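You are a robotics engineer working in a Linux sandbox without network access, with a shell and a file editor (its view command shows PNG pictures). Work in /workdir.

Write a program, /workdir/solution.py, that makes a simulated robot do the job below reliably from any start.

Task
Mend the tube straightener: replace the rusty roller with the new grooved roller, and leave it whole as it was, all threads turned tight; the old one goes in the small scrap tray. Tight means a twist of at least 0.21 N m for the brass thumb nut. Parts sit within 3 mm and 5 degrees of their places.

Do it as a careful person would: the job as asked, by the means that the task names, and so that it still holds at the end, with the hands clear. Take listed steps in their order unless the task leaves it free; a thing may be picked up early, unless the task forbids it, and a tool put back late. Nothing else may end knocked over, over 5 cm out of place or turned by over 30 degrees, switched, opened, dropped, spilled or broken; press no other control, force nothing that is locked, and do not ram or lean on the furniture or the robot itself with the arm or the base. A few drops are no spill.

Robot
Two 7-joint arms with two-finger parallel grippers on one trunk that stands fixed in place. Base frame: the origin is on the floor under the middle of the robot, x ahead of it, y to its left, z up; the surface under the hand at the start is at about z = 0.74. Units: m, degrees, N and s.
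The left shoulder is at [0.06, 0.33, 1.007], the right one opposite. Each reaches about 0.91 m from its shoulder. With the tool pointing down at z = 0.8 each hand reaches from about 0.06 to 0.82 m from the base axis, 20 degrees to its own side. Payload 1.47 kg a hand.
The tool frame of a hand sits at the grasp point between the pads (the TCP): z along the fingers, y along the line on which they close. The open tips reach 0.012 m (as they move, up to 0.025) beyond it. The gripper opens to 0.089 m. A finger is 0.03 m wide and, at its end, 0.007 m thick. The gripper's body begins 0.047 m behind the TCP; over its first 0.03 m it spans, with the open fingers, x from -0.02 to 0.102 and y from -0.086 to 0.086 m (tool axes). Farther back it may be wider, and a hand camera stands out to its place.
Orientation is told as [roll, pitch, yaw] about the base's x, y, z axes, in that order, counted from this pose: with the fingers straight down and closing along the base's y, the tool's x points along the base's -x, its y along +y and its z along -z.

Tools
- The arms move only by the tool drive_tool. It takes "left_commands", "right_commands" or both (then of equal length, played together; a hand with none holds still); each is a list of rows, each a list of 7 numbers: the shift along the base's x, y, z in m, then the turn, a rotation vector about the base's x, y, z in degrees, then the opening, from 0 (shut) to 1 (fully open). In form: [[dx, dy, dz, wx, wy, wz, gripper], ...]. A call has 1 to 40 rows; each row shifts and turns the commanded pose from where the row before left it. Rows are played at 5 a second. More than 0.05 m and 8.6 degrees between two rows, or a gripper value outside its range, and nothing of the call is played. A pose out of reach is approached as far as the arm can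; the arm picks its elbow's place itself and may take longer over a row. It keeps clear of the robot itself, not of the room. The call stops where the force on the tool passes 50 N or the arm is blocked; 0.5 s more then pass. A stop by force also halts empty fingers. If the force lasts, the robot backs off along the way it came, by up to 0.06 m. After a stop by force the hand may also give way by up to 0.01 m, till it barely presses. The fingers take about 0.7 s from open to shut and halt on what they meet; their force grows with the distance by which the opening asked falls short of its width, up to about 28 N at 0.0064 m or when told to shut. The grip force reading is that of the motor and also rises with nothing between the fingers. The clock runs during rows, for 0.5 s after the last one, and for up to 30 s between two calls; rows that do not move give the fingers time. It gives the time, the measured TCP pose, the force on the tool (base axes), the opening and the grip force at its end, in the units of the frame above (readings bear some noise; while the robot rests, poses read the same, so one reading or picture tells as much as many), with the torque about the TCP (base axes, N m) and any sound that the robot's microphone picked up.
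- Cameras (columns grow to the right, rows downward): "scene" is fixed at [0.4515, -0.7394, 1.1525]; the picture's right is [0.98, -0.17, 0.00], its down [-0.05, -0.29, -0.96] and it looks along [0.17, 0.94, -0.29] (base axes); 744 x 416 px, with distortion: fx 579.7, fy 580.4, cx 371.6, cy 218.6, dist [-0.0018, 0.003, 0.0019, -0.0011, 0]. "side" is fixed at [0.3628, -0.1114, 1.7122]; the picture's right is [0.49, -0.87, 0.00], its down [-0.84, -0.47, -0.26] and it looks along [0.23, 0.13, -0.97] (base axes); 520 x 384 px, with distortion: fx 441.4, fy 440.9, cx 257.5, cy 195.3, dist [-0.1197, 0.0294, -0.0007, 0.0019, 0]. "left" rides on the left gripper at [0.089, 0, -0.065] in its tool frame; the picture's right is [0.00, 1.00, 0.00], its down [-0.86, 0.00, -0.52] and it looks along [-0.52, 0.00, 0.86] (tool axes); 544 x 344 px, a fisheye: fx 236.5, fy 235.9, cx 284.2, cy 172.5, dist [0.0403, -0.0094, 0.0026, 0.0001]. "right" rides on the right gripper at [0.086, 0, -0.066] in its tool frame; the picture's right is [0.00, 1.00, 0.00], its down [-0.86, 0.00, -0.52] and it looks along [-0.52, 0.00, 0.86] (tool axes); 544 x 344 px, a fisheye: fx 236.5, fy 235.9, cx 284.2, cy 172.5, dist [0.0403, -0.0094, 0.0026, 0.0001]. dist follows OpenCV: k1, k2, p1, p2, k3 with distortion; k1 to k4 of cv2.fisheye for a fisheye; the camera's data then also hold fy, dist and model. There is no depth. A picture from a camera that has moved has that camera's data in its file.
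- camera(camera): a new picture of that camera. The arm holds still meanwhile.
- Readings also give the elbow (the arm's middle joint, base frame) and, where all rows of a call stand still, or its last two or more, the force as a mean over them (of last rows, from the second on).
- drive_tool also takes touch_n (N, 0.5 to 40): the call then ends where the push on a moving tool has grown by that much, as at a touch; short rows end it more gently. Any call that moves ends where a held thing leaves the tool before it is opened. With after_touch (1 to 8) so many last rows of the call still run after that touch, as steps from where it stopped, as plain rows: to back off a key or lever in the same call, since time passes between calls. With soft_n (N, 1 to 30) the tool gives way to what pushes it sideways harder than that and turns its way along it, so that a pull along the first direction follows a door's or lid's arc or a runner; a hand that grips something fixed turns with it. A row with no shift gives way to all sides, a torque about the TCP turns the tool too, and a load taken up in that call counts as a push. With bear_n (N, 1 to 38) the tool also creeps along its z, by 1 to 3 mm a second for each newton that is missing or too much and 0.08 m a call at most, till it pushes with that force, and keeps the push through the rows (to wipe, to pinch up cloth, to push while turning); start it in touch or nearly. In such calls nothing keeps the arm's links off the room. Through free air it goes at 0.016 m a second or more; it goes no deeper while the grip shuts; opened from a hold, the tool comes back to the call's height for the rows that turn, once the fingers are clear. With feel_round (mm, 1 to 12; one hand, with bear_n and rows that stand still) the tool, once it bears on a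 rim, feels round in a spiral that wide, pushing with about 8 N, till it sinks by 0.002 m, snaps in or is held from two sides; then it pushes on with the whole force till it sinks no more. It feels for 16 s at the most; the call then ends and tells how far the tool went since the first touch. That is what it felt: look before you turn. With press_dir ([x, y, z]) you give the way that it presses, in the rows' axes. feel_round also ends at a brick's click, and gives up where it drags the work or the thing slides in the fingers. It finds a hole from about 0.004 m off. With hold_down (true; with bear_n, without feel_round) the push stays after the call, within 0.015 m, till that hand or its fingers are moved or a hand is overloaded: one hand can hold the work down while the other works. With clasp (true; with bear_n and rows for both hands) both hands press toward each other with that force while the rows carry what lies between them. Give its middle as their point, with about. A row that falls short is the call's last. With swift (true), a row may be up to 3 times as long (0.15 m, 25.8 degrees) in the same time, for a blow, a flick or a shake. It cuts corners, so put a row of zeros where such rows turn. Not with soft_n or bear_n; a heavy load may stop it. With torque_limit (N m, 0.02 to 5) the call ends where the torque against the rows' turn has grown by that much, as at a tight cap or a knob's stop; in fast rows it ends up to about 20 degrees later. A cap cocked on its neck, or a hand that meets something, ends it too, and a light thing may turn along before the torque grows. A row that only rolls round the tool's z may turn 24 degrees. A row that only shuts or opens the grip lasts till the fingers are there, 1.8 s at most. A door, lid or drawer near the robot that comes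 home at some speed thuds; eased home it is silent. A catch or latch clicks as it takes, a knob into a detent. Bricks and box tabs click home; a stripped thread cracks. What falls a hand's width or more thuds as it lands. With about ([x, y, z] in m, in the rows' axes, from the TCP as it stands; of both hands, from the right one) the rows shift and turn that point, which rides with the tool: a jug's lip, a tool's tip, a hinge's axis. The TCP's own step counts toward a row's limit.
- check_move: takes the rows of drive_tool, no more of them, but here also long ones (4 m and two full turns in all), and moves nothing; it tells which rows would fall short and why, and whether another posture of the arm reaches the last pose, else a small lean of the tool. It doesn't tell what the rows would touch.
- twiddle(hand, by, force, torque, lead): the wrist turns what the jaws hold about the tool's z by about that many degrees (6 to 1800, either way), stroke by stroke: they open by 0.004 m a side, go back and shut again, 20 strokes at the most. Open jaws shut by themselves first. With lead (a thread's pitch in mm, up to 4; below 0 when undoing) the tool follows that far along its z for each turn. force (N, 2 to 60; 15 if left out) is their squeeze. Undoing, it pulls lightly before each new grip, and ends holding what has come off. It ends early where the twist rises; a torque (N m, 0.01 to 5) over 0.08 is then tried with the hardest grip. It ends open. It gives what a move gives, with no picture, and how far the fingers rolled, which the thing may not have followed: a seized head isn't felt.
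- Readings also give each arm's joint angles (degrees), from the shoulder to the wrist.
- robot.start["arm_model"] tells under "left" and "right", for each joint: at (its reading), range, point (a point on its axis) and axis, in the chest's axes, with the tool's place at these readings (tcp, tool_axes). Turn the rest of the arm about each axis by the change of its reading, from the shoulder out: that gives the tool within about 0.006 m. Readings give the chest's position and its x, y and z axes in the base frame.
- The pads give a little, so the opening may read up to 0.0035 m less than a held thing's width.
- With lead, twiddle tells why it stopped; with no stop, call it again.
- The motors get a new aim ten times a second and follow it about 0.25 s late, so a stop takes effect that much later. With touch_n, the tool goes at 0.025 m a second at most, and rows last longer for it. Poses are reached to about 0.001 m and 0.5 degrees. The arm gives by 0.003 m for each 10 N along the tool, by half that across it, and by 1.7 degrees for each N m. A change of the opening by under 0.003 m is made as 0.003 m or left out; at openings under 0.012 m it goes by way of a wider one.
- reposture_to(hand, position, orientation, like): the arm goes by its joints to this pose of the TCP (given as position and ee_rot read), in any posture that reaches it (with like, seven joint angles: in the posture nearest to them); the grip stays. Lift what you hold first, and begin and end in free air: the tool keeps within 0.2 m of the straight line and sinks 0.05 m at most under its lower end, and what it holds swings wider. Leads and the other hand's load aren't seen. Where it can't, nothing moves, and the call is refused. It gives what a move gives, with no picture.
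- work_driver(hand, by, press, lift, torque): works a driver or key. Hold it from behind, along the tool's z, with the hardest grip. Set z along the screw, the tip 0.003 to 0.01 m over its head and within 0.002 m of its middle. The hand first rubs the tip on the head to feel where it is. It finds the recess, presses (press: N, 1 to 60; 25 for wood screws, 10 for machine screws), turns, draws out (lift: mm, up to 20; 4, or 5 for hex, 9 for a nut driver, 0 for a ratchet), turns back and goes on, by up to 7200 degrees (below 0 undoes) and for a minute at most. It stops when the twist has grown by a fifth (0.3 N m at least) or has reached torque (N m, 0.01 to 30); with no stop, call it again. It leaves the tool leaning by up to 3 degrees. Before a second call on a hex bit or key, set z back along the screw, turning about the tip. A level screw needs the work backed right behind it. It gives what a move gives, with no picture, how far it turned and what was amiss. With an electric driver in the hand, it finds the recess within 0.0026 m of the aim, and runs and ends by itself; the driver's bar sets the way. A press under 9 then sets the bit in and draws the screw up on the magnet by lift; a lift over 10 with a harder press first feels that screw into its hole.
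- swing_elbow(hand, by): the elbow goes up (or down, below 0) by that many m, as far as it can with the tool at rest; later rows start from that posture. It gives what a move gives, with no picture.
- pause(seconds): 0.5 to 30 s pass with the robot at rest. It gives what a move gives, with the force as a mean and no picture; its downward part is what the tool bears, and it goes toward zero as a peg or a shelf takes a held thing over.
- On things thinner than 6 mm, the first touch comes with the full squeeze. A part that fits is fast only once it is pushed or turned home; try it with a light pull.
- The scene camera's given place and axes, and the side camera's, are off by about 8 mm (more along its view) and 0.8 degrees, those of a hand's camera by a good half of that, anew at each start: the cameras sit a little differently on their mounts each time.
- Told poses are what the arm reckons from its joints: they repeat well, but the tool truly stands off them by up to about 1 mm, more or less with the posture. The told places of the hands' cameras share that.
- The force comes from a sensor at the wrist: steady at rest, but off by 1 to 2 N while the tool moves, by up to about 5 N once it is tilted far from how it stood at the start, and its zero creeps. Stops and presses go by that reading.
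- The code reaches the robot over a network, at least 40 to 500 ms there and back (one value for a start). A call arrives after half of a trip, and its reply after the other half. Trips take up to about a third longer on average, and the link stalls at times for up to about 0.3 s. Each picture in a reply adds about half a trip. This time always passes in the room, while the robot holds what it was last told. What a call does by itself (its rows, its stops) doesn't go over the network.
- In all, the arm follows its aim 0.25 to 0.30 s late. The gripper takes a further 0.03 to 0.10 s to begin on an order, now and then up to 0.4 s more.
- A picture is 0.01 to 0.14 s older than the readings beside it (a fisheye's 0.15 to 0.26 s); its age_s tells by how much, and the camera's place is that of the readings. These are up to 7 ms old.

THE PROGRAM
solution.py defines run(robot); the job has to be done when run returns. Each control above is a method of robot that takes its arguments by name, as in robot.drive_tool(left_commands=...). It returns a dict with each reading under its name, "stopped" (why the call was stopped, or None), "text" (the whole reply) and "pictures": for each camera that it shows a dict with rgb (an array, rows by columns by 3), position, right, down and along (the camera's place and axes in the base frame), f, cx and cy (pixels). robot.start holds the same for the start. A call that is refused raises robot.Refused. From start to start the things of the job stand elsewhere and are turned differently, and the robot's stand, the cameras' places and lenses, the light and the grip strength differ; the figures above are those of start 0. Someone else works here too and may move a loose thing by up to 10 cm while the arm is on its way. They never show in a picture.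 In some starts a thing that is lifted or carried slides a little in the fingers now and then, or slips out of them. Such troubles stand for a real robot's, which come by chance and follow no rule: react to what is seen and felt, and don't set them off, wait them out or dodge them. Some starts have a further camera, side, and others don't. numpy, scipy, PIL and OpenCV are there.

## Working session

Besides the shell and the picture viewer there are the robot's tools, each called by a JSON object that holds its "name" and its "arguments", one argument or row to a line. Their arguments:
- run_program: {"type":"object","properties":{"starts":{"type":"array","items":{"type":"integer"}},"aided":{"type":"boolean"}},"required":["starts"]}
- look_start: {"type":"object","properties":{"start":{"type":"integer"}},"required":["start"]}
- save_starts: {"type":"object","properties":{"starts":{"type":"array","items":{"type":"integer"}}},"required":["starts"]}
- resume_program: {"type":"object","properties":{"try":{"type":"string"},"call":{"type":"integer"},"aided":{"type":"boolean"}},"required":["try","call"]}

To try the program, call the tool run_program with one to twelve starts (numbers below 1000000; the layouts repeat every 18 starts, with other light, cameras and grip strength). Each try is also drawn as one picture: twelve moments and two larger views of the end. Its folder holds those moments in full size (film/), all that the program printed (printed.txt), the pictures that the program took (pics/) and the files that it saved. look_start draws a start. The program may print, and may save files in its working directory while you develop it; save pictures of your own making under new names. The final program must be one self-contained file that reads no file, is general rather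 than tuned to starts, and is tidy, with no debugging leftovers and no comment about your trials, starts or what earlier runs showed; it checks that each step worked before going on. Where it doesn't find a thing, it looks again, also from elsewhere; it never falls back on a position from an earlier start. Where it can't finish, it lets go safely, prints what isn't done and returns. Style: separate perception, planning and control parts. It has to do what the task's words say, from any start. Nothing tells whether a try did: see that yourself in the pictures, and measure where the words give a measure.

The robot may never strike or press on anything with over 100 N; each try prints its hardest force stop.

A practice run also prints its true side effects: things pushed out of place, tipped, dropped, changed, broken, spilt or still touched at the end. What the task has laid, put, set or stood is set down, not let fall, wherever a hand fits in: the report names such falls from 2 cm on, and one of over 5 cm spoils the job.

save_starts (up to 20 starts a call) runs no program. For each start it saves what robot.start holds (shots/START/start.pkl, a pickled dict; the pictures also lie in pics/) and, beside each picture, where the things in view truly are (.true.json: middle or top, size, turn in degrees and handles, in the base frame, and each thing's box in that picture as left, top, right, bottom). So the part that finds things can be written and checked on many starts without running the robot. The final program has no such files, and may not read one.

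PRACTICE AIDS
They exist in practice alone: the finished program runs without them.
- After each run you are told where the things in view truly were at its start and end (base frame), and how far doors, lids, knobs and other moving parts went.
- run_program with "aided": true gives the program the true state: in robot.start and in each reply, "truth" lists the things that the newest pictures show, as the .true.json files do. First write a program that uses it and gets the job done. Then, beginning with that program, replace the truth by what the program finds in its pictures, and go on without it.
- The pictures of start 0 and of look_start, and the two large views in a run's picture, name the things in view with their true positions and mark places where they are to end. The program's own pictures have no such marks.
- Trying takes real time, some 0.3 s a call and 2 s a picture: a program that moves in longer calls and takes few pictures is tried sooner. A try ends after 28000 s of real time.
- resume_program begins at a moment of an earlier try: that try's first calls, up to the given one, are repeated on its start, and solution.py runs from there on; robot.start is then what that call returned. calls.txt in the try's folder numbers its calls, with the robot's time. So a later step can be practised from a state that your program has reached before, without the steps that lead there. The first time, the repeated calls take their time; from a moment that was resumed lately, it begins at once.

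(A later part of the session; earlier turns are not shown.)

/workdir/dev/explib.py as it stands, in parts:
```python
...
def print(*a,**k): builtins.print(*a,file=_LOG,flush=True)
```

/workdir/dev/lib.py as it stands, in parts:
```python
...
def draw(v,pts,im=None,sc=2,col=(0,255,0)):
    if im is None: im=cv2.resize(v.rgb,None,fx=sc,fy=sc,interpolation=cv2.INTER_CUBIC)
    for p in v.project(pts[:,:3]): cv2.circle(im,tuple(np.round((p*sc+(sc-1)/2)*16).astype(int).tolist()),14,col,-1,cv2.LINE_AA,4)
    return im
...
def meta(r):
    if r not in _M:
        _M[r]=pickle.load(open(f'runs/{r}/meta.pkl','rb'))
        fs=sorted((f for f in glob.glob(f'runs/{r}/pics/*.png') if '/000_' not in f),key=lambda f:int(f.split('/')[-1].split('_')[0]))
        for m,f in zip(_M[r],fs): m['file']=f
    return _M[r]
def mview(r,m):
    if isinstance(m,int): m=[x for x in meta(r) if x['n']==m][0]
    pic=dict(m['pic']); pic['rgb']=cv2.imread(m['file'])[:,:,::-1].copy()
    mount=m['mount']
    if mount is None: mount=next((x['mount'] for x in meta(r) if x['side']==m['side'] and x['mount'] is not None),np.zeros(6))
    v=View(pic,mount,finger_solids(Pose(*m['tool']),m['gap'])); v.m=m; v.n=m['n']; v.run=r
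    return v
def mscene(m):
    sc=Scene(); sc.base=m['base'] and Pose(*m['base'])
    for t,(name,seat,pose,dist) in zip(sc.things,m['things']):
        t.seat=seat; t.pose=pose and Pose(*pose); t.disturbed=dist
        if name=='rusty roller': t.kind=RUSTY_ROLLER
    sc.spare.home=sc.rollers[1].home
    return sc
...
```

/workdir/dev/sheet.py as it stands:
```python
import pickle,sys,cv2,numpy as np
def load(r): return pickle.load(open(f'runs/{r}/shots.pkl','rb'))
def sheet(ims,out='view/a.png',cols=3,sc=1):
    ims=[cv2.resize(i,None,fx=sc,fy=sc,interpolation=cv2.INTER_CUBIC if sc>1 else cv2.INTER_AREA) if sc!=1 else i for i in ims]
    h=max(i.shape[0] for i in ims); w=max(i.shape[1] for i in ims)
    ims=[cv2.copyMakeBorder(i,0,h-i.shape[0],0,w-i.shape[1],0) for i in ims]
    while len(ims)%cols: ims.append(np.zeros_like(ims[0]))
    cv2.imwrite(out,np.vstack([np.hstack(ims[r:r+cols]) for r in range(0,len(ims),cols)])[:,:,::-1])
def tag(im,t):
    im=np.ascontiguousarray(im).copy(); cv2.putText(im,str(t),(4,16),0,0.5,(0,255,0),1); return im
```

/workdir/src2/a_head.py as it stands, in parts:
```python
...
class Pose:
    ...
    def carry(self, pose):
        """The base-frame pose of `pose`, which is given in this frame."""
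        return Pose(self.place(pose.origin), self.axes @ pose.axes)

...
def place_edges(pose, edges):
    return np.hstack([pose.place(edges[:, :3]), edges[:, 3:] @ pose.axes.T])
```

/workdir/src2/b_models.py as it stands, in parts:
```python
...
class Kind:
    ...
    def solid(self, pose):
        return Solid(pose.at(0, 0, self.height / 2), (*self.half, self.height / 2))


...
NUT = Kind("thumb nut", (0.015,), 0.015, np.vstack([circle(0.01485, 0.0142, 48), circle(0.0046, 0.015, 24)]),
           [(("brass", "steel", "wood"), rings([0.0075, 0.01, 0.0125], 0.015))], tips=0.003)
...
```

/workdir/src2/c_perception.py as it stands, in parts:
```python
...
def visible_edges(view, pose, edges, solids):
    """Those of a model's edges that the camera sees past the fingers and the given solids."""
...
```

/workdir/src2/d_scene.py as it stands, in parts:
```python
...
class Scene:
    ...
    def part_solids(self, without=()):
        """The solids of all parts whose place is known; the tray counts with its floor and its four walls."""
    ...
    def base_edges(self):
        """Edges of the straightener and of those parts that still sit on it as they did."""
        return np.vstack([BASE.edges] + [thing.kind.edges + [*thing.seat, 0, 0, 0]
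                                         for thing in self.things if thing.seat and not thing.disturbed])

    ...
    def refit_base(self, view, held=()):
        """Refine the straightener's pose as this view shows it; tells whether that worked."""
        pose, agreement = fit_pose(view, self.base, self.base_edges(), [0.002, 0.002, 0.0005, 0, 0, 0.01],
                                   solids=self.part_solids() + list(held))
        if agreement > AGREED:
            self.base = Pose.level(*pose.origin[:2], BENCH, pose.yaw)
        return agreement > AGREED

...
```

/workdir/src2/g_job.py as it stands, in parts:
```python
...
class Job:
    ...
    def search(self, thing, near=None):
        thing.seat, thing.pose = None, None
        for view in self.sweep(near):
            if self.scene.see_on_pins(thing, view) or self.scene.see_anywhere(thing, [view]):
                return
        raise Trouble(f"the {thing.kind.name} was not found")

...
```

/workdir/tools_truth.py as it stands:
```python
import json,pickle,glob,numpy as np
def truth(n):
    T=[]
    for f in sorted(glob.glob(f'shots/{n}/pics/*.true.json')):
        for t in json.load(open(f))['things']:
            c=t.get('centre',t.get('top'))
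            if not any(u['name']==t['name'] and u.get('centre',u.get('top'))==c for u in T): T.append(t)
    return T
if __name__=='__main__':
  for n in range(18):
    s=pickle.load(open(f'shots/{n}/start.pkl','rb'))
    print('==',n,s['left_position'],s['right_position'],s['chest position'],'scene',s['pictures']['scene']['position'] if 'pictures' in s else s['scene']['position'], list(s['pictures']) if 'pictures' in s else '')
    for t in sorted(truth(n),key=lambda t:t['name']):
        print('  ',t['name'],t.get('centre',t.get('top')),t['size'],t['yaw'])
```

{"name": "run_program", "arguments": {
  "starts": [41,43,44,45,46,48,51,53,57,58,60,63],
  "aided": true
}}

```text
start 41: the program ran to its end; ended at 1134 s after 546 calls; force stops 0; side effects: none; picture: runs/017_start41/film.png
truly, at the start (base frame, m): grooved roller middle [0.613, 0.098, 0.783], turned -90.0 degrees; grooved roller middle [0.59, -0.163, 0.752], turned -157.0 degrees; grooved roller middle [0.613, -0.046, 0.783], turned -90.0 degrees; grooved roller middle [0.662, 0.062, 0.783], turned -90.0 degrees; grooved roller middle [0.662, -0.01, 0.783], turned -90.0 degrees; long tie bar middle [0.613, 0.026, 0.801], turned -90.0 degrees; short tie bar middle [0.662, 0.026, 0.801], turned -90.0 degrees; brass thumb nut middle [0.613, 0.098, 0.813], turned -90.0 degrees; brass thumb nut middle [0.613, -0.046, 0.813], turned -90.0 degrees; brass thumb nut middle [0.662, 0.062, 0.813], turned -90.0 degrees; brass thumb nut middle [0.662, -0.01, 0.813], turned -90.0 degrees; rusty roller middle [0.613, 0.026, 0.783], turned -90.0 degrees; strt scrap top [0.692, 0.3, 0.744], turned -57.0 degrees
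truly, at the end (base frame, m): grooved roller middle [0.613, 0.098, 0.783], turned -90.0 degrees; grooved roller middle [0.614, 0.026, 0.783], turned 82.0 degrees; grooved roller middle [0.613, -0.046, 0.783], turned -90.0 degrees; grooved roller middle [0.662, 0.062, 0.783], turned -90.0 degrees; grooved roller middle [0.662, -0.01, 0.783], turned -90.0 degrees; long tie bar middle [0.614, 0.026, 0.801], turned -90.0 degrees; short tie bar middle [0.662, 0.026, 0.801], turned -90.0 degrees; brass thumb nut middle [0.614, 0.098, 0.813], turned 100.0 degrees; brass thumb nut middle [0.613, -0.046, 0.813], turned -153.0 degrees; brass thumb nut middle [0.662, 0.062, 0.813], turned -101.0 degrees; brass thumb nut middle [0.662, -0.01, 0.813], turned -101.0 degrees; rusty roller middle [0.691, 0.297, 0.756], turned 124.0 degrees; strt scrap top [0.692, 0.3, 0.744], turned -57.0 degrees
Trying again: the right hand was stopped: stopped in row 7 (right hand): the held thing left the tool; the commanded pose is now the measured one
Trying again: the long tie bar has slipped in the fingers
Trying again: the straightener is not seen clearly
Trying again: the straightener is not seen clearly
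Trying again: the straightener is not seen clearly
Trying again: the straightener is not seen clearly
Trying again: the right hand was stopped: stopped in row 4 (right hand): the held thing left the tool; the commanded pose is now the measured one
The new roller is in, all nuts are tight and the rusty roller is in the tray.

start 43: the program ran to its end; ended at 838 s after 438 calls; force stops 0; side effects: none; picture: runs/017_start43/film.png
truly, at the start (base frame, m): grooved roller middle [0.614, -0.002, 0.783], turned -90.0 degrees; grooved roller middle [0.716, -0.248, 0.752], turned 26.0 degrees; grooved roller middle [0.614, -0.146, 0.783], turned -90.0 degrees; grooved roller middle [0.663, -0.038, 0.783], turned -90.0 degrees; grooved roller middle [0.663, -0.11, 0.783], turned -90.0 degrees; long tie bar middle [0.614, -0.074, 0.801], turned -90.0 degrees; short tie bar middle [0.663, -0.074, 0.801], turned -90.0 degrees; brass thumb nut middle [0.614, -0.002, 0.813], turned -90.0 degrees; brass thumb nut middle [0.614, -0.146, 0.813], turned -90.0 degrees; brass thumb nut middle [0.663, -0.038, 0.813], turned -90.0 degrees; brass thumb nut middle [0.663, -0.11, 0.813], turned -90.0 degrees; rusty roller middle [0.614, -0.074, 0.783], turned -90.0 degrees; strt scrap top [0.631, 0.181, 0.744], turned -63.0 degrees; small scrap tray middle [0.631, 0.181, 0.758], turned -63.0 degrees
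truly, at the end (base frame, m): grooved roller middle [0.614, -0.002, 0.783], turned -90.0 degrees; grooved roller middle [0.614, -0.074, 0.783], turned -124.0 degrees; grooved roller middle [0.614, -0.146, 0.783], turned -90.0 degrees; grooved roller middle [0.663, -0.038, 0.783], turned -90.0 degrees; grooved roller middle [0.663, -0.11, 0.783], turned -90.0 degrees; long tie bar middle [0.614, -0.073, 0.801], turned -90.0 degrees; short tie bar middle [0.663, -0.074, 0.801], turned -90.0 degrees; brass thumb nut middle [0.509, -0.075, 0.747], turned 44.0 degrees; brass thumb nut middle [0.614, -0.146, 0.813], turned -165.0 degrees; brass thumb nut middle [0.663, -0.038, 0.813], turned -90.0 degrees; brass thumb nut middle [0.663, -0.11, 0.813], turned -90.0 degrees; rusty roller middle [0.631, 0.182, 0.756], turned 158.0 degrees; strt scrap top [0.631, 0.181, 0.744], turned -63.0 degrees
Trying again: the fingers missed the thumb nut
Trying again: the straightener is not seen clearly
Trying again: the right hand was stopped: stopped in row 11 (right hand): the held thing left the tool; the commanded pose is now the measured one
Trying again: the thumb nut has slipped in the fingers
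Stopped: the thumb nut has slipped in the fingers
Not done: screw all nuts tight; see that the rusty roller is still in the tray

start 44: the program ran to its end; ended at 1063 s after 462 calls; force stops 0; side effects: none; picture: runs/017_start44/film.png
truly, at the start (base frame, m): grooved roller middle [0.564, -0.052, 0.783], turned -90.0 degrees; grooved roller middle [0.479, -0.281, 0.752], turned -32.0 degrees; grooved roller middle [0.564, -0.196, 0.783], turned -90.0 degrees; grooved roller middle [0.613, -0.088, 0.783], turned -90.0 degrees; grooved roller middle [0.613, -0.16, 0.783], turned -90.0 degrees; long tie bar middle [0.564, -0.124, 0.801], turned -90.0 degrees; short tie bar middle [0.613, -0.124, 0.801], turned -90.0 degrees; brass thumb nut middle [0.564, -0.052, 0.813], turned -90.0 degrees; brass thumb nut middle [0.564, -0.196, 0.813], turned -90.0 degrees; brass thumb nut middle [0.613, -0.088, 0.813], turned -90.0 degrees; brass thumb nut middle [0.613, -0.16, 0.813], turned -90.0 degrees; rusty roller middle [0.564, -0.124, 0.783], turned -90.0 degrees; strt scrap top [0.541, 0.11, 0.744], turned -55.0 degrees; small scrap tray middle [0.541, 0.11, 0.758], turned -55.0 degrees
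truly, at the end (base frame, m): grooved roller middle [0.564, -0.052, 0.783], turned -90.0 degrees; grooved roller middle [0.564, -0.124, 0.783], turned -123.0 degrees; grooved roller middle [0.564, -0.196, 0.783], turned -90.0 degrees; grooved roller middle [0.613, -0.088, 0.783], turned -90.0 degrees; grooved roller middle [0.613, -0.16, 0.783], turned -90.0 degrees; long tie bar middle [0.563, -0.124, 0.801], turned -90.0 degrees; short tie bar middle [0.613, -0.124, 0.801], turned -90.0 degrees; brass thumb nut middle [0.564, -0.052, 0.813], turned -31.0 degrees; brass thumb nut middle [0.564, -0.196, 0.813], turned -175.0 degrees; brass thumb nut middle [0.613, -0.088, 0.813], turned -98.0 degrees; brass thumb nut middle [0.613, -0.16, 0.813], turned -102.0 degrees; rusty roller middle [0.54, 0.113, 0.756], turned -11.0 degrees; strt scrap top [0.541, 0.11, 0.744], turned -55.0 degrees
Trying again: the straightener is not seen clearly
Trying again: the straightener is not seen clearly
The new roller is in, all nuts are tight and the rusty roller is in the tray.

start 45: the program ran to its end; ended at 1036 s after 450 calls; force stops 0; side effects: none; picture: runs/017_start45/film.png
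truly, at the start (base frame, m): grooved roller middle [0.564, -0.052, 0.783], turned -90.0 degrees; grooved roller middle [0.559, -0.374, 0.752], turned 52.0 degrees; grooved roller middle [0.564, -0.196, 0.783], turned -90.0 degrees; grooved roller middle [0.613, -0.088, 0.783], turned -90.0 degrees; grooved roller middle [0.613, -0.16, 0.783], turned -90.0 degrees; long tie bar middle [0.564, -0.124, 0.801], turned -90.0 degrees; short tie bar middle [0.613, -0.124, 0.801], turned -90.0 degrees; brass thumb nut middle [0.564, -0.052, 0.813], turned -90.0 degrees; brass thumb nut middle [0.564, -0.196, 0.813], turned -90.0 degrees; brass thumb nut middle [0.613, -0.088, 0.813], turned -90.0 degrees; brass thumb nut middle [0.613, -0.16, 0.813], turned -90.0 degrees; rusty roller middle [0.564, -0.124, 0.783], turned -90.0 degrees; strt scrap top [0.569, 0.148, 0.744], turned -87.0 degrees; small scrap tray middle [0.569, 0.148, 0.758], turned -87.0 degrees
truly, at the end (base frame, m): grooved roller middle [0.564, -0.052, 0.783], turned -90.0 degrees; grooved roller middle [0.564, -0.124, 0.783], turned -34.0 degrees; grooved roller middle [0.564, -0.196, 0.783], turned -90.0 degrees; grooved roller middle [0.613, -0.088, 0.783], turned -90.0 degrees; grooved roller middle [0.613, -0.16, 0.783], turned -90.0 degrees; long tie bar middle [0.564, -0.124, 0.801], turned -90.0 degrees; short tie bar middle [0.613, -0.124, 0.801], turned -90.0 degrees; brass thumb nut middle [0.564, -0.052, 0.813], turned -144.0 degrees; brass thumb nut middle [0.564, -0.196, 0.813], turned -160.0 degrees; brass thumb nut middle [0.613, -0.088, 0.813], turned -101.0 degrees; brass thumb nut middle [0.613, -0.16, 0.813], turned -101.0 degrees; rusty roller middle [0.567, 0.148, 0.756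], turned -45.0 degrees; strt scrap top [0.569, 0.148, 0.744], turned -87.0 degrees; small scrap tray middle [0.569, 0.148, 0.758], turned -87.0 degrees
Trying again: the right hand was stopped: stopped in row 5 (right hand): the held thing left the tool; the commanded pose is now the measured one
The new roller is in, all nuts are tight and the rusty roller is in the tray.

start 46: the program ran to its end; ended at 1018 s after 453 calls; force stops 0; side effects: none; picture: runs/017_start46/film.png
truly, at the start (base frame, m): grooved roller middle [0.564, -0.002, 0.783], turned -90.0 degrees; grooved roller middle [0.478, -0.064, 0.752], turned -14.0 degrees; grooved roller middle [0.564, -0.146, 0.783], turned -90.0 degrees; grooved roller middle [0.613, -0.038, 0.783], turned -90.0 degrees; grooved roller middle [0.613, -0.11, 0.783], turned -90.0 degrees; long tie bar middle [0.564, -0.074, 0.801], turned -90.0 degrees; short tie bar middle [0.613, -0.074, 0.801], turned -90.0 degrees; brass thumb nut middle [0.564, -0.002, 0.813], turned -90.0 degrees; brass thumb nut middle [0.564, -0.146, 0.813], turned -90.0 degrees; brass thumb nut middle [0.613, -0.038, 0.813], turned -90.0 degrees; brass thumb nut middle [0.613, -0.11, 0.813], turned -90.0 degrees; rusty roller middle [0.564, -0.074, 0.783], turned -90.0 degrees; strt scrap top [0.655, 0.21, 0.744], turned -76.0 degrees
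truly, at the end (base frame, m): grooved roller middle [0.564, -0.002, 0.783], turned -90.0 degrees; grooved roller middle [0.564, -0.074, 0.783], turned 136.0 degrees; grooved roller middle [0.564, -0.146, 0.783], turned -90.0 degrees; grooved roller middle [0.613, -0.038, 0.783], turned -90.0 degrees; grooved roller middle [0.613, -0.11, 0.783], turned -90.0 degrees; long tie bar middle [0.564, -0.074, 0.801], turned -90.0 degrees; short tie bar middle [0.613, -0.074, 0.801], turned -90.0 degrees; brass thumb nut middle [0.563, -0.002, 0.813], turned 34.0 degrees; brass thumb nut middle [0.564, -0.146, 0.813], turned -153.0 degrees; brass thumb nut middle [0.613, -0.038, 0.813], turned -94.0 degrees; brass thumb nut middle [0.613, -0.11, 0.813], turned -101.0 degrees; rusty roller middle [0.654, 0.211, 0.756], turned 122.0 degrees; strt scrap top [0.655, 0.21, 0.744], turned -76.0 degrees
Trying again: the left hand was stopped: stopped in row 5 (left hand): the held thing left the tool; the commanded pose is now the measured one
The new roller is in, all nuts are tight and the rusty roller is in the tray.

start 48: the program ran to its end; ended at 662 s after 512 calls; force stops 0; side effects: none; picture: runs/017_start48/film.png
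truly, at the start (base frame, m): grooved roller middle [0.564, -0.052, 0.783], turned -90.0 degrees; grooved roller middle [0.533, -0.421, 0.752], turned -156.0 degrees; grooved roller middle [0.564, -0.196, 0.783], turned -90.0 degrees; grooved roller middle [0.613, -0.088, 0.783], turned -90.0 degrees; grooved roller middle [0.613, -0.16, 0.783], turned -90.0 degrees; long tie bar middle [0.564, -0.124, 0.801], turned -90.0 degrees; short tie bar middle [0.613, -0.124, 0.801], turned -90.0 degrees; brass thumb nut middle [0.564, -0.052, 0.813], turned -90.0 degrees; brass thumb nut middle [0.564, -0.196, 0.813], turned -90.0 degrees; brass thumb nut middle [0.613, -0.088, 0.813], turned -90.0 degrees; brass thumb nut middle [0.613, -0.16, 0.813], turned -90.0 degrees; rusty roller middle [0.564, -0.124, 0.783], turned -90.0 degrees; strt scrap top [0.629, 0.128, 0.744], turned -96.0 degrees; small scrap tray middle [0.629, 0.128, 0.758], turned -96.0 degrees
truly, at the end (base frame, m): grooved roller middle [0.564, -0.052, 0.783], turned -90.0 degrees; grooved roller middle [0.533, -0.421, 0.752], turned -156.0 degrees; grooved roller middle [0.564, -0.196, 0.783], turned -90.0 degrees; grooved roller middle [0.613, -0.088, 0.783], turned -90.0 degrees; grooved roller middle [0.613, -0.16, 0.783], turned -90.0 degrees; long tie bar middle [0.458, 0.036, 0.745], turned -90.0 degrees; short tie bar middle [0.613, -0.124, 0.801], turned -90.0 degrees; brass thumb nut middle [0.458, -0.222, 0.748], turned -139.0 degrees; brass thumb nut middle [0.458, -0.123, 0.748], turned -138.0 degrees; brass thumb nut middle [0.613, -0.088, 0.813], turned -90.0 degrees; brass thumb nut middle [0.613, -0.16, 0.813], turned -90.0 degrees; rusty roller middle [0.498, 0.198, 0.752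], turned 0.0 degrees; strt scrap top [0.629, 0.128, 0.744], turned -96.0 degrees
Trying again: the rusty roller is not in the tray
Trying again: the fingers did not get round the rusty roller
Trying again: the fingers did not get round the rusty roller
Trying again: the fingers did not get round the rusty roller
Stopped: the fingers did not get round the rusty roller
Not done: put the rusty roller in the tray; fit the new roller and the tie bar; screw all nuts tight; see that the rusty roller is still in the tray

start 51: the program ran to its end; ended at 891 s after 471 calls; force stops 0; side effects: none; picture: runs/017_start51/film.png
truly, at the start (base frame, m): grooved roller middle [0.613, 0.098, 0.783], turned -90.0 degrees; grooved roller middle [0.71, -0.152, 0.752], turned -78.0 degrees; grooved roller middle [0.613, -0.046, 0.783], turned -90.0 degrees; grooved roller middle [0.662, 0.062, 0.783], turned -90.0 degrees; grooved roller middle [0.662, -0.01, 0.783], turned -90.0 degrees; long tie bar middle [0.613, 0.026, 0.801], turned -90.0 degrees; short tie bar middle [0.662, 0.026, 0.801], turned -90.0 degrees; brass thumb nut middle [0.613, 0.098, 0.813], turned -90.0 degrees; brass thumb nut middle [0.613, -0.046, 0.813], turned -90.0 degrees; brass thumb nut middle [0.662, 0.062, 0.813], turned -90.0 degrees; brass thumb nut middle [0.662, -0.01, 0.813], turned -90.0 degrees; rusty roller middle [0.613, 0.026, 0.783], turned -90.0 degrees; strt scrap top [0.631, 0.29, 0.744], turned -99.0 degrees; small scrap tray middle [0.631, 0.29, 0.758], turned -99.0 degrees
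truly, at the end (base frame, m): grooved roller middle [0.613, 0.098, 0.783], turned -90.0 degrees; grooved roller middle [0.614, 0.026, 0.783], turned 132.0 degrees; grooved roller middle [0.613, -0.046, 0.783], turned -90.0 degrees; grooved roller middle [0.662, 0.062, 0.783], turned -90.0 degrees; grooved roller middle [0.662, -0.01, 0.783], turned -90.0 degrees; long tie bar middle [0.614, 0.026, 0.801], turned -90.0 degrees; short tie bar middle [0.662, 0.026, 0.801], turned -90.0 degrees; brass thumb nut middle [0.508, 0.028, 0.748], turned 23.0 degrees; brass thumb nut middle [0.613, -0.046, 0.813], turned -109.0 degrees; brass thumb nut middle [0.662, 0.062, 0.813], turned -90.0 degrees; brass thumb nut middle [0.662, -0.01, 0.813], turned -90.0 degrees; rusty roller middle [0.63, 0.292, 0.756], turned -144.0 degrees; strt scrap top [0.631, 0.29, 0.744], turned -99.0 degrees; small scrap tray middle [0.631, 0.29, 0.758], turned -99.0 degrees
Trying again: the straightener is not seen clearly
Trying again: the straightener is not seen clearly
Trying again: the straightener is not seen clearly
Trying again: the straightener is not seen clearly
Stopped: the straightener is not seen clearly
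Not done: screw all nuts tight; see that the rusty roller is still in the tray

start 53: the program ran to its end; ended at 1064 s after 417 calls; force stops 0; side effects: none; picture: runs/017_start53/film.png
truly, at the start (base frame, m): grooved roller middle [0.564, -0.002, 0.783], turned -90.0 degrees; grooved roller middle [0.629, -0.329, 0.752], turned -22.0 degrees; grooved roller middle [0.564, -0.146, 0.783], turned -90.0 degrees; grooved roller middle [0.613, -0.038, 0.783], turned -90.0 degrees; grooved roller middle [0.613, -0.11, 0.783], turned -90.0 degrees; long tie bar middle [0.564, -0.074, 0.801], turned -90.0 degrees; short tie bar middle [0.613, -0.074, 0.801], turned -90.0 degrees; brass thumb nut middle [0.564, -0.002, 0.813], turned -90.0 degrees; brass thumb nut middle [0.564, -0.146, 0.813], turned -90.0 degrees; brass thumb nut middle [0.613, -0.038, 0.813], turned -90.0 degrees; brass thumb nut middle [0.613, -0.11, 0.813], turned -90.0 degrees; rusty roller middle [0.564, -0.074, 0.783], turned -90.0 degrees; strt scrap top [0.64, 0.159, 0.744], turned -102.0 degrees; small scrap tray middle [0.64, 0.159, 0.758], turned -102.0 degrees
truly, at the end (base frame, m): grooved roller middle [0.564, -0.002, 0.783], turned -90.0 degrees; grooved roller middle [0.564, -0.074, 0.783], turned -172.0 degrees; grooved roller middle [0.564, -0.146, 0.783], turned -90.0 degrees; grooved roller middle [0.613, -0.038, 0.783], turned -90.0 degrees; grooved roller middle [0.613, -0.11, 0.783], turned -90.0 degrees; long tie bar middle [0.564, -0.073, 0.801], turned -90.0 degrees; short tie bar middle [0.613, -0.074, 0.801], turned -90.0 degrees; brass thumb nut middle [0.564, -0.002, 0.813], turned -142.0 degrees; brass thumb nut middle [0.564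, -0.146, 0.813], turned -174.0 degrees; brass thumb nut middle [0.613, -0.038, 0.813], turned -98.0 degrees; brass thumb nut middle [0.613, -0.11, 0.813], turned -102.0 degrees; rusty roller middle [0.64, 0.16, 0.756], turned 126.0 degrees; strt scrap top [0.64, 0.159, 0.744], turned -102.0 degrees
The new roller is in, all nuts are tight and the rusty roller is in the tray.

start 57: the program ran to its end; ended at 801 s after 481 calls; force stops 0; side effects: none; picture: runs/017_start57/film.png
truly, at the start (base frame, m): grooved roller middle [0.563, 0.048, 0.783], turned -90.0 degrees; grooved roller middle [0.628, -0.251, 0.752], turned -156.0 degrees; grooved roller middle [0.564, -0.096, 0.783], turned -90.0 degrees; grooved roller middle [0.612, 0.012, 0.783], turned -90.0 degrees; grooved roller middle [0.613, -0.06, 0.783], turned -90.0 degrees; long tie bar middle [0.564, -0.024, 0.801], turned -90.0 degrees; short tie bar middle [0.613, -0.024, 0.801], turned -90.0 degrees; brass thumb nut middle [0.563, 0.048, 0.813], turned -90.0 degrees; brass thumb nut middle [0.564, -0.096, 0.813], turned -90.0 degrees; brass thumb nut middle [0.612, 0.012, 0.813], turned -90.0 degrees; brass thumb nut middle [0.613, -0.06, 0.813], turned -90.0 degrees; rusty roller middle [0.564, -0.024, 0.783], turned -90.0 degrees; strt scrap top [0.62, 0.239, 0.744], turned -80.0 degrees; small scrap tray middle [0.62, 0.239, 0.758], turned -80.0 degrees
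truly, at the end (base frame, m): grooved roller middle [0.563, 0.048, 0.783], turned -90.0 degrees; grooved roller middle [0.564, -0.024, 0.783], turned 56.0 degrees; grooved roller middle [0.564, -0.096, 0.783], turned -90.0 degrees; grooved roller middle [0.612, 0.012, 0.783], turned -90.0 degrees; grooved roller middle [0.613, -0.06, 0.783], turned -90.0 degrees; long tie bar middle [0.468, 0.135, 0.752], turned -90.0 degrees; short tie bar middle [0.613, -0.024, 0.801], turned -90.0 degrees; brass thumb nut middle [0.458, -0.124, 0.748], turned -139.0 degrees; brass thumb nut middle [0.458, -0.024, 0.748], turned -138.0 degrees; brass thumb nut middle [0.612, 0.012, 0.813], turned -90.0 degrees; brass thumb nut middle [0.613, -0.06, 0.813], turned -90.0 degrees; rusty roller middle [0.619, 0.237, 0.756], turned 144.0 degrees; strt scrap top [0.621, 0.239, 0.744], turned -80.0 degrees; small scrap tray middle [0.621, 0.239, 0.758], turned -80.0 degrees
Trying again: the right hand was stopped: stopped in row 10 (right hand): the held thing left the tool; the commanded pose is now the measured one
Trying again: the long tie bar was not found
Trying again: the long tie bar was not found
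Trying again: the long tie bar was not found
Stopped: the long tie bar was not found
Not done: fit the new roller and the tie bar; screw all nuts tight; see that the rusty roller is still in the tray

start 58: the program ran to its end; ended at 1281 s after 463 calls; force stops 0; side effects: none; picture: runs/017_start58/film.png
truly, at the start (base frame, m): grooved roller middle [0.564, -0.002, 0.783], turned -90.0 degrees; grooved roller middle [0.568, -0.259, 0.752], turned 148.0 degrees; grooved roller middle [0.564, -0.146, 0.783], turned -90.0 degrees; grooved roller middle [0.613, -0.038, 0.783], turned -90.0 degrees; grooved roller middle [0.613, -0.11, 0.783], turned -90.0 degrees; long tie bar middle [0.564, -0.074, 0.801], turned -90.0 degrees; short tie bar middle [0.613, -0.074, 0.801], turned -90.0 degrees; brass thumb nut middle [0.564, -0.002, 0.813], turned -90.0 degrees; brass thumb nut middle [0.564, -0.146, 0.813], turned -90.0 degrees; brass thumb nut middle [0.613, -0.038, 0.813], turned -90.0 degrees; brass thumb nut middle [0.613, -0.11, 0.813], turned -90.0 degrees; rusty roller middle [0.564, -0.074, 0.783], turned -90.0 degrees; strt scrap top [0.589, 0.194, 0.744], turned -68.0 degrees; small scrap tray middle [0.589, 0.194, 0.758], turned -68.0 degrees
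truly, at the end (base frame, m): grooved roller middle [0.564, -0.002, 0.783], turned -90.0 degrees; grooved roller middle [0.564, -0.074, 0.783], turned 103.0 degrees; grooved roller middle [0.564, -0.146, 0.783], turned -90.0 degrees; grooved roller middle [0.613, -0.038, 0.783], turned -90.0 degrees; grooved roller middle [0.613, -0.11, 0.783], turned -90.0 degrees; long tie bar middle [0.564, -0.073, 0.801], turned -90.0 degrees; short tie bar middle [0.613, -0.074, 0.801], turned -90.0 degrees; brass thumb nut middle [0.564, -0.002, 0.813], turned -150.0 degrees; brass thumb nut middle [0.564, -0.146, 0.813], turned -172.0 degrees; brass thumb nut middle [0.613, -0.038, 0.813], turned -105.0 degrees; brass thumb nut middle [0.613, -0.11, 0.813], turned -102.0 degrees; rusty roller middle [0.588, 0.191, 0.756], turned 157.0 degrees; strt scrap top [0.589, 0.194, 0.744], turned -68.0 degrees; small scrap tray middle [0.589, 0.194, 0.758], turned -68.0 degrees
The new roller is in, all nuts are tight and the rusty roller is in the tray.

start 60: the program ran to its end; ended at 887 s after 474 calls; force stops 0; side effects: none; picture: runs/017_start60/film.png
truly, at the start (base frame, m): grooved roller middle [0.564, -0.102, 0.783], turned -90.0 degrees; grooved roller middle [0.675, -0.418, 0.752], turned -73.0 degrees; grooved roller middle [0.564, -0.246, 0.783], turned -90.0 degrees; grooved roller middle [0.613, -0.138, 0.783], turned -90.0 degrees; grooved roller middle [0.613, -0.21, 0.783], turned -90.0 degrees; long tie bar middle [0.564, -0.174, 0.801], turned -90.0 degrees; short tie bar middle [0.613, -0.174, 0.801], turned -90.0 degrees; brass thumb nut middle [0.564, -0.102, 0.813], turned -90.0 degrees; brass thumb nut middle [0.564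, -0.246, 0.813], turned -90.0 degrees; brass thumb nut middle [0.613, -0.138, 0.813], turned -90.0 degrees; brass thumb nut middle [0.613, -0.21, 0.813], turned -90.0 degrees; rusty roller middle [0.564, -0.174, 0.783], turned -90.0 degrees; strt scrap top [0.563, 0.094, 0.744], turned -80.0 degrees; small scrap tray middle [0.563, 0.094, 0.758], turned -80.0 degrees; leaflet middle [0.831, -0.11, 0.873], turned -93.0 degrees
truly, at the end (base frame, m): grooved roller middle [0.564, -0.102, 0.783], turned -90.0 degrees; grooved roller middle [0.564, -0.174, 0.783], turned 136.0 degrees; grooved roller middle [0.564, -0.246, 0.783], turned -90.0 degrees; grooved roller middle [0.613, -0.138, 0.783], turned -90.0 degrees; grooved roller middle [0.613, -0.21, 0.783], turned -90.0 degrees; long tie bar middle [0.563, -0.173, 0.801], turned -90.0 degrees; short tie bar middle [0.613, -0.174, 0.801], turned -90.0 degrees; brass thumb nut middle [0.437, -0.192, 0.755], turned 129.0 degrees; brass thumb nut middle [0.564, -0.246, 0.813], turned 165.0 degrees; brass thumb nut middle [0.613, -0.138, 0.813], turned -90.0 degrees; brass thumb nut middle [0.613, -0.21, 0.813], turned -90.0 degrees; rusty roller middle [0.564, 0.094, 0.756], turned -35.0 degrees; strt scrap top [0.563, 0.094, 0.744], turned -80.0 degrees
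Trying again: the straightener is not seen clearly
Trying again: the straightener is not seen clearly
Trying again: the right hand was stopped: stopped in row 8 (right hand): the held thing left the tool; the commanded pose is now the measured one
Trying again: the thumb nut was not found
Stopped: the thumb nut was not found
Not done: screw all nuts tight; see that the rusty roller is still in the tray

start 63: the program ran to its end; ended at 984 s after 440 calls; force stops 0; side effects: none; picture: runs/017_start63/film.png
truly, at the start (base frame, m): grooved roller middle [0.564, -0.052, 0.783], turned -90.0 degrees; grooved roller middle [0.559, -0.374, 0.752], turned 52.0 degrees; grooved roller middle [0.564, -0.196, 0.783], turned -90.0 degrees; grooved roller middle [0.613, -0.088, 0.783], turned -90.0 degrees; grooved roller middle [0.613, -0.16, 0.783], turned -90.0 degrees; long tie bar middle [0.564, -0.124, 0.801], turned -90.0 degrees; short tie bar middle [0.613, -0.124, 0.801], turned -90.0 degrees; brass thumb nut middle [0.564, -0.052, 0.813], turned -90.0 degrees; brass thumb nut middle [0.564, -0.196, 0.813], turned -90.0 degrees; brass thumb nut middle [0.613, -0.088, 0.813], turned -90.0 degrees; brass thumb nut middle [0.613, -0.16, 0.813], turned -90.0 degrees; rusty roller middle [0.564, -0.124, 0.783], turned -90.0 degrees; strt scrap top [0.569, 0.148, 0.744], turned -87.0 degrees; small scrap tray middle [0.569, 0.148, 0.758], turned -87.0 degrees
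truly, at the end (base frame, m): grooved roller middle [0.564, -0.052, 0.783], turned -90.0 degrees; grooved roller middle [0.564, -0.123, 0.783], turned -37.0 degrees; grooved roller middle [0.564, -0.196, 0.783], turned -90.0 degrees; grooved roller middle [0.613, -0.088, 0.783], turned -90.0 degrees; grooved roller middle [0.613, -0.16, 0.783], turned -90.0 degrees; long tie bar middle [0.564, -0.124, 0.801], turned -90.0 degrees; short tie bar middle [0.613, -0.124, 0.801], turned -90.0 degrees; brass thumb nut middle [0.564, -0.052, 0.813], turned -144.0 degrees; brass thumb nut middle [0.564, -0.196, 0.813], turned -164.0 degrees; brass thumb nut middle [0.613, -0.088, 0.813], turned -100.0 degrees; brass thumb nut middle [0.613, -0.16, 0.813], turned -99.0 degrees; rusty roller middle [0.567, 0.152, 0.756], turned -42.0 degrees; strt scrap top [0.569, 0.148, 0.744], turned -87.0 degrees; small scrap tray middle [0.569, 0.148, 0.758], turned -87.0 degrees
The new roller is in, all nuts are tight and the rusty roller is in the tray.
```

```bash
cd /workdir
cat > dev/slips.py <<'E'
import sys,glob,re,pickle,numpy as np
for d in sorted(glob.glob(f'runs/{sys.argv[1]}_*')):
    L=open(d+'/log.txt').read().split('\n'); M=pickle.load(open(d+'/meta.pkl','rb'))
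    for i,l in enumerate(L):
        if 'left the tool' in l and l.strip().startswith('#') or ('measure_held' in l and '-> None' in l):
            n=int(re.search(r'#(\d+)',l).group(1)) if '#' in l else int(re.search(r'view(\d+)',l).group(1))
            before=[m for m in M if m['n']<n and m['load'] is not None]; after=[m for m in M if m['n']>=n]
            if not before or not after or not after[0]['truth']: print(d[5:],l.strip()[:200]); continue
            b=before[-1] if after[0]['load'] is None else after[0]; name=b['things'][b['load']][0]; key=name.split()[-1] if name!='rusty roller' else 'rusty'
            prev=[x for x in L[:i] if x.strip().startswith('#')][-1]
            pos=lambda s:re.search(r' p (\[[^]]*\])',s).group(1); t=lambda s:re.search(r' t(\d+)',s).group(1)
            old=[x['centre'] for x in b['truth'] if 'centre' in x]
            new=[(x['centre'],x['tilt'],x['yaw']) for a in after[:1] for x in a['truth'] if 'centre' in x and key in x['name'] and (a is b and np.linalg.norm(x['centre']-b['tool'][0])<.05 or min(np.linalg.norm(np.array(o)-x['centre']) for o in old)>.004)]
            print(d[5:],n,name,*(('LOST',pos(prev),t(prev),'->',pos(l),t(l),re.search(r' n\d+',l).group(0),re.search(r'row \d+',l).group(0)) if '#' in l else ('SLID',b['stack'][-1],b['tool'][0])),'now',new)
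E
python dev/slips.py 017; grep -c "refit_base.*False" runs/017*/log.txt | tr '\n' ' '; grep -h "refit_base.*False" runs/017_start51/log.txt runs/017_start41/log.txt
```

```text
017_start41 108 thumb nut LOST [0.6138, -0.0446, 0.8698] 175 -> [0.5081, 0.0275, 0.8705] 179  n7 row 7 now [([0.506, 0.032, 0.748], 0, -147.0)]
runs/017_start41/log.txt:4 runs/017_start43/log.txt:1 runs/017_start44/log.txt:2 runs/017_start45/log.txt:0 runs/017_start46/log.txt:0 runs/017_start48/log.txt:0 runs/017_start51/log.txt:5 runs/017_start53/log.txt:0 runs/017_start57/log.txt:0 runs/017_start58/log.txt:0 runs/017_start60/log.txt:2 runs/017_start63/log.txt:0           = refit_base view373 -> False <0.6129 0.0262 0.7400 y-0.0 l0.0>
          = refit_base view395 -> False <0.6129 0.0262 0.7400 y-0.0 l0.0>
          = refit_base view417 -> False <0.6129 0.0262 0.7400 y-0.0 l0.0>
          = refit_base view439 -> False <0.6129 0.0262 0.7400 y-0.0 l0.0>
          = refit_base view461 -> False <0.6129 0.0262 0.7400 y-0.0 l0.0>
          = refit_base view329 -> False <0.6141 0.0260 0.7400 y0.2 l0.0>
          = refit_base view351 -> False <0.6141 0.0260 0.7400 y0.2 l0.0>
          = refit_base view373 -> False <0.6141 0.0260 0.7400 y0.2 l0.0>
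          = refit_base view395 -> False <0.6141 0.0260 0.7400 y0.2 l0.0>Traceback (most recent call last):
  File "/workdir/dev/slips.py", line 6, in <module>
    n=int(re.search(r'#(\d+)',l).group(1)) if '#' in l else int(re.search(r'view(\d+)',l).group(1))
                                                                ^^^^^^^^^^^^^^^^^^^^^^^^^^^^^^^
AttributeError: 'NoneType' object has no attribute 'group'
```

```bash
cd /workdir; python - <<'E'
s=open('dev/slips.py').read()
s=s.replace("""int(re.search(r'view(\\d+)',l).group(1))""","""int(re.findall(r'look (\\d+)','\\n'.join(L[:i]))[-1])""")
open('dev/slips.py','w').write(s)
E
python dev/slips.py 017; cat > dev/t9.py <<'E'
exec(open('dev/lib.py').read())
ims=[]
for r,n in [(51,373),(41,329)]:
    r=f'017_start{r}'; v=mview(r,n); sc=mscene(v.m); m=v.m; held=[NUT.solid(Pose(*m['tool']).carry(Pose(*m['hold'])))]
    E=sc.base_edges(); seen=visible_edges(v,sc.base,E,sc.part_solids()+held); print(len(seen),len(E))
    ims.append(draw(v,place_edges(sc.base,seen)))
sheet(ims,'view/a.png',2,.8)
E
python dev/t9.py
```

```text
017_start41 108 thumb nut LOST [0.6138, -0.0446, 0.8698] 175 -> [0.5081, 0.0275, 0.8705] 179  n7 row 7 now [([0.506, 0.032, 0.748], 0, -147.0)]
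017_start41 286 long tie bar SLID line_up [0.6135 0.027  0.8521] now [([0.614, 0.027, 0.827], 0, -90.0)]
017_start41 453 thumb nut LOST [0.5099, -0.0539, 0.7663] 839 -> [0.5091, -0.0537, 0.8022] 841  n11 row 4 now [([0.613, -0.046, 0.813], 0, -153.0)]
017_start43 397 thumb nut LOST [0.5085, -0.0731, 0.7673] 772 -> [0.5086, -0.0732, 0.8667] 774  n11 row 11 now [([0.467, -0.099, 0.747], 180, 74.0)]
017_start43 413 thumb nut SLID take [ 0.4679 -0.0988  0.8695] now [([0.468, -0.1, 0.85], 180, 74.0)]
017_start43 429 thumb nut SLID take [ 0.5092 -0.0713  0.8689] now [([0.51, -0.073, 0.849], 179, 75.0)]
017_start45 299 new roller LOST [0.458, 0.0145, 0.767] 509 -> [0.4579, 0.0153, 0.8115] 510  n11 row 5 now [([0.564, -0.124, 0.783], 0, -34.0)]
017_start46 315 long tie bar LOST [0.4573, -0.1534, 0.7671] 518 -> [0.457, -0.1544, 0.8048] 519  n11 row 5 now [([0.564, -0.074, 0.801], 0, -90.0)]
017_start57 279 new roller LOST [0.4569, 0.135, 0.7665] 446 -> [0.4568, 0.1348, 0.8558] 448  n11 row 10 now [([0.564, -0.024, 0.783], 0, 56.0)]
017_start60 375 thumb nut LOST [0.4586, -0.1729, 0.7674] 733 -> [0.4585, -0.1726, 0.8372] 735  n11 row 8 now [([0.437, -0.192, 0.755], 90, 129.0)]
145 748
145 748
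```

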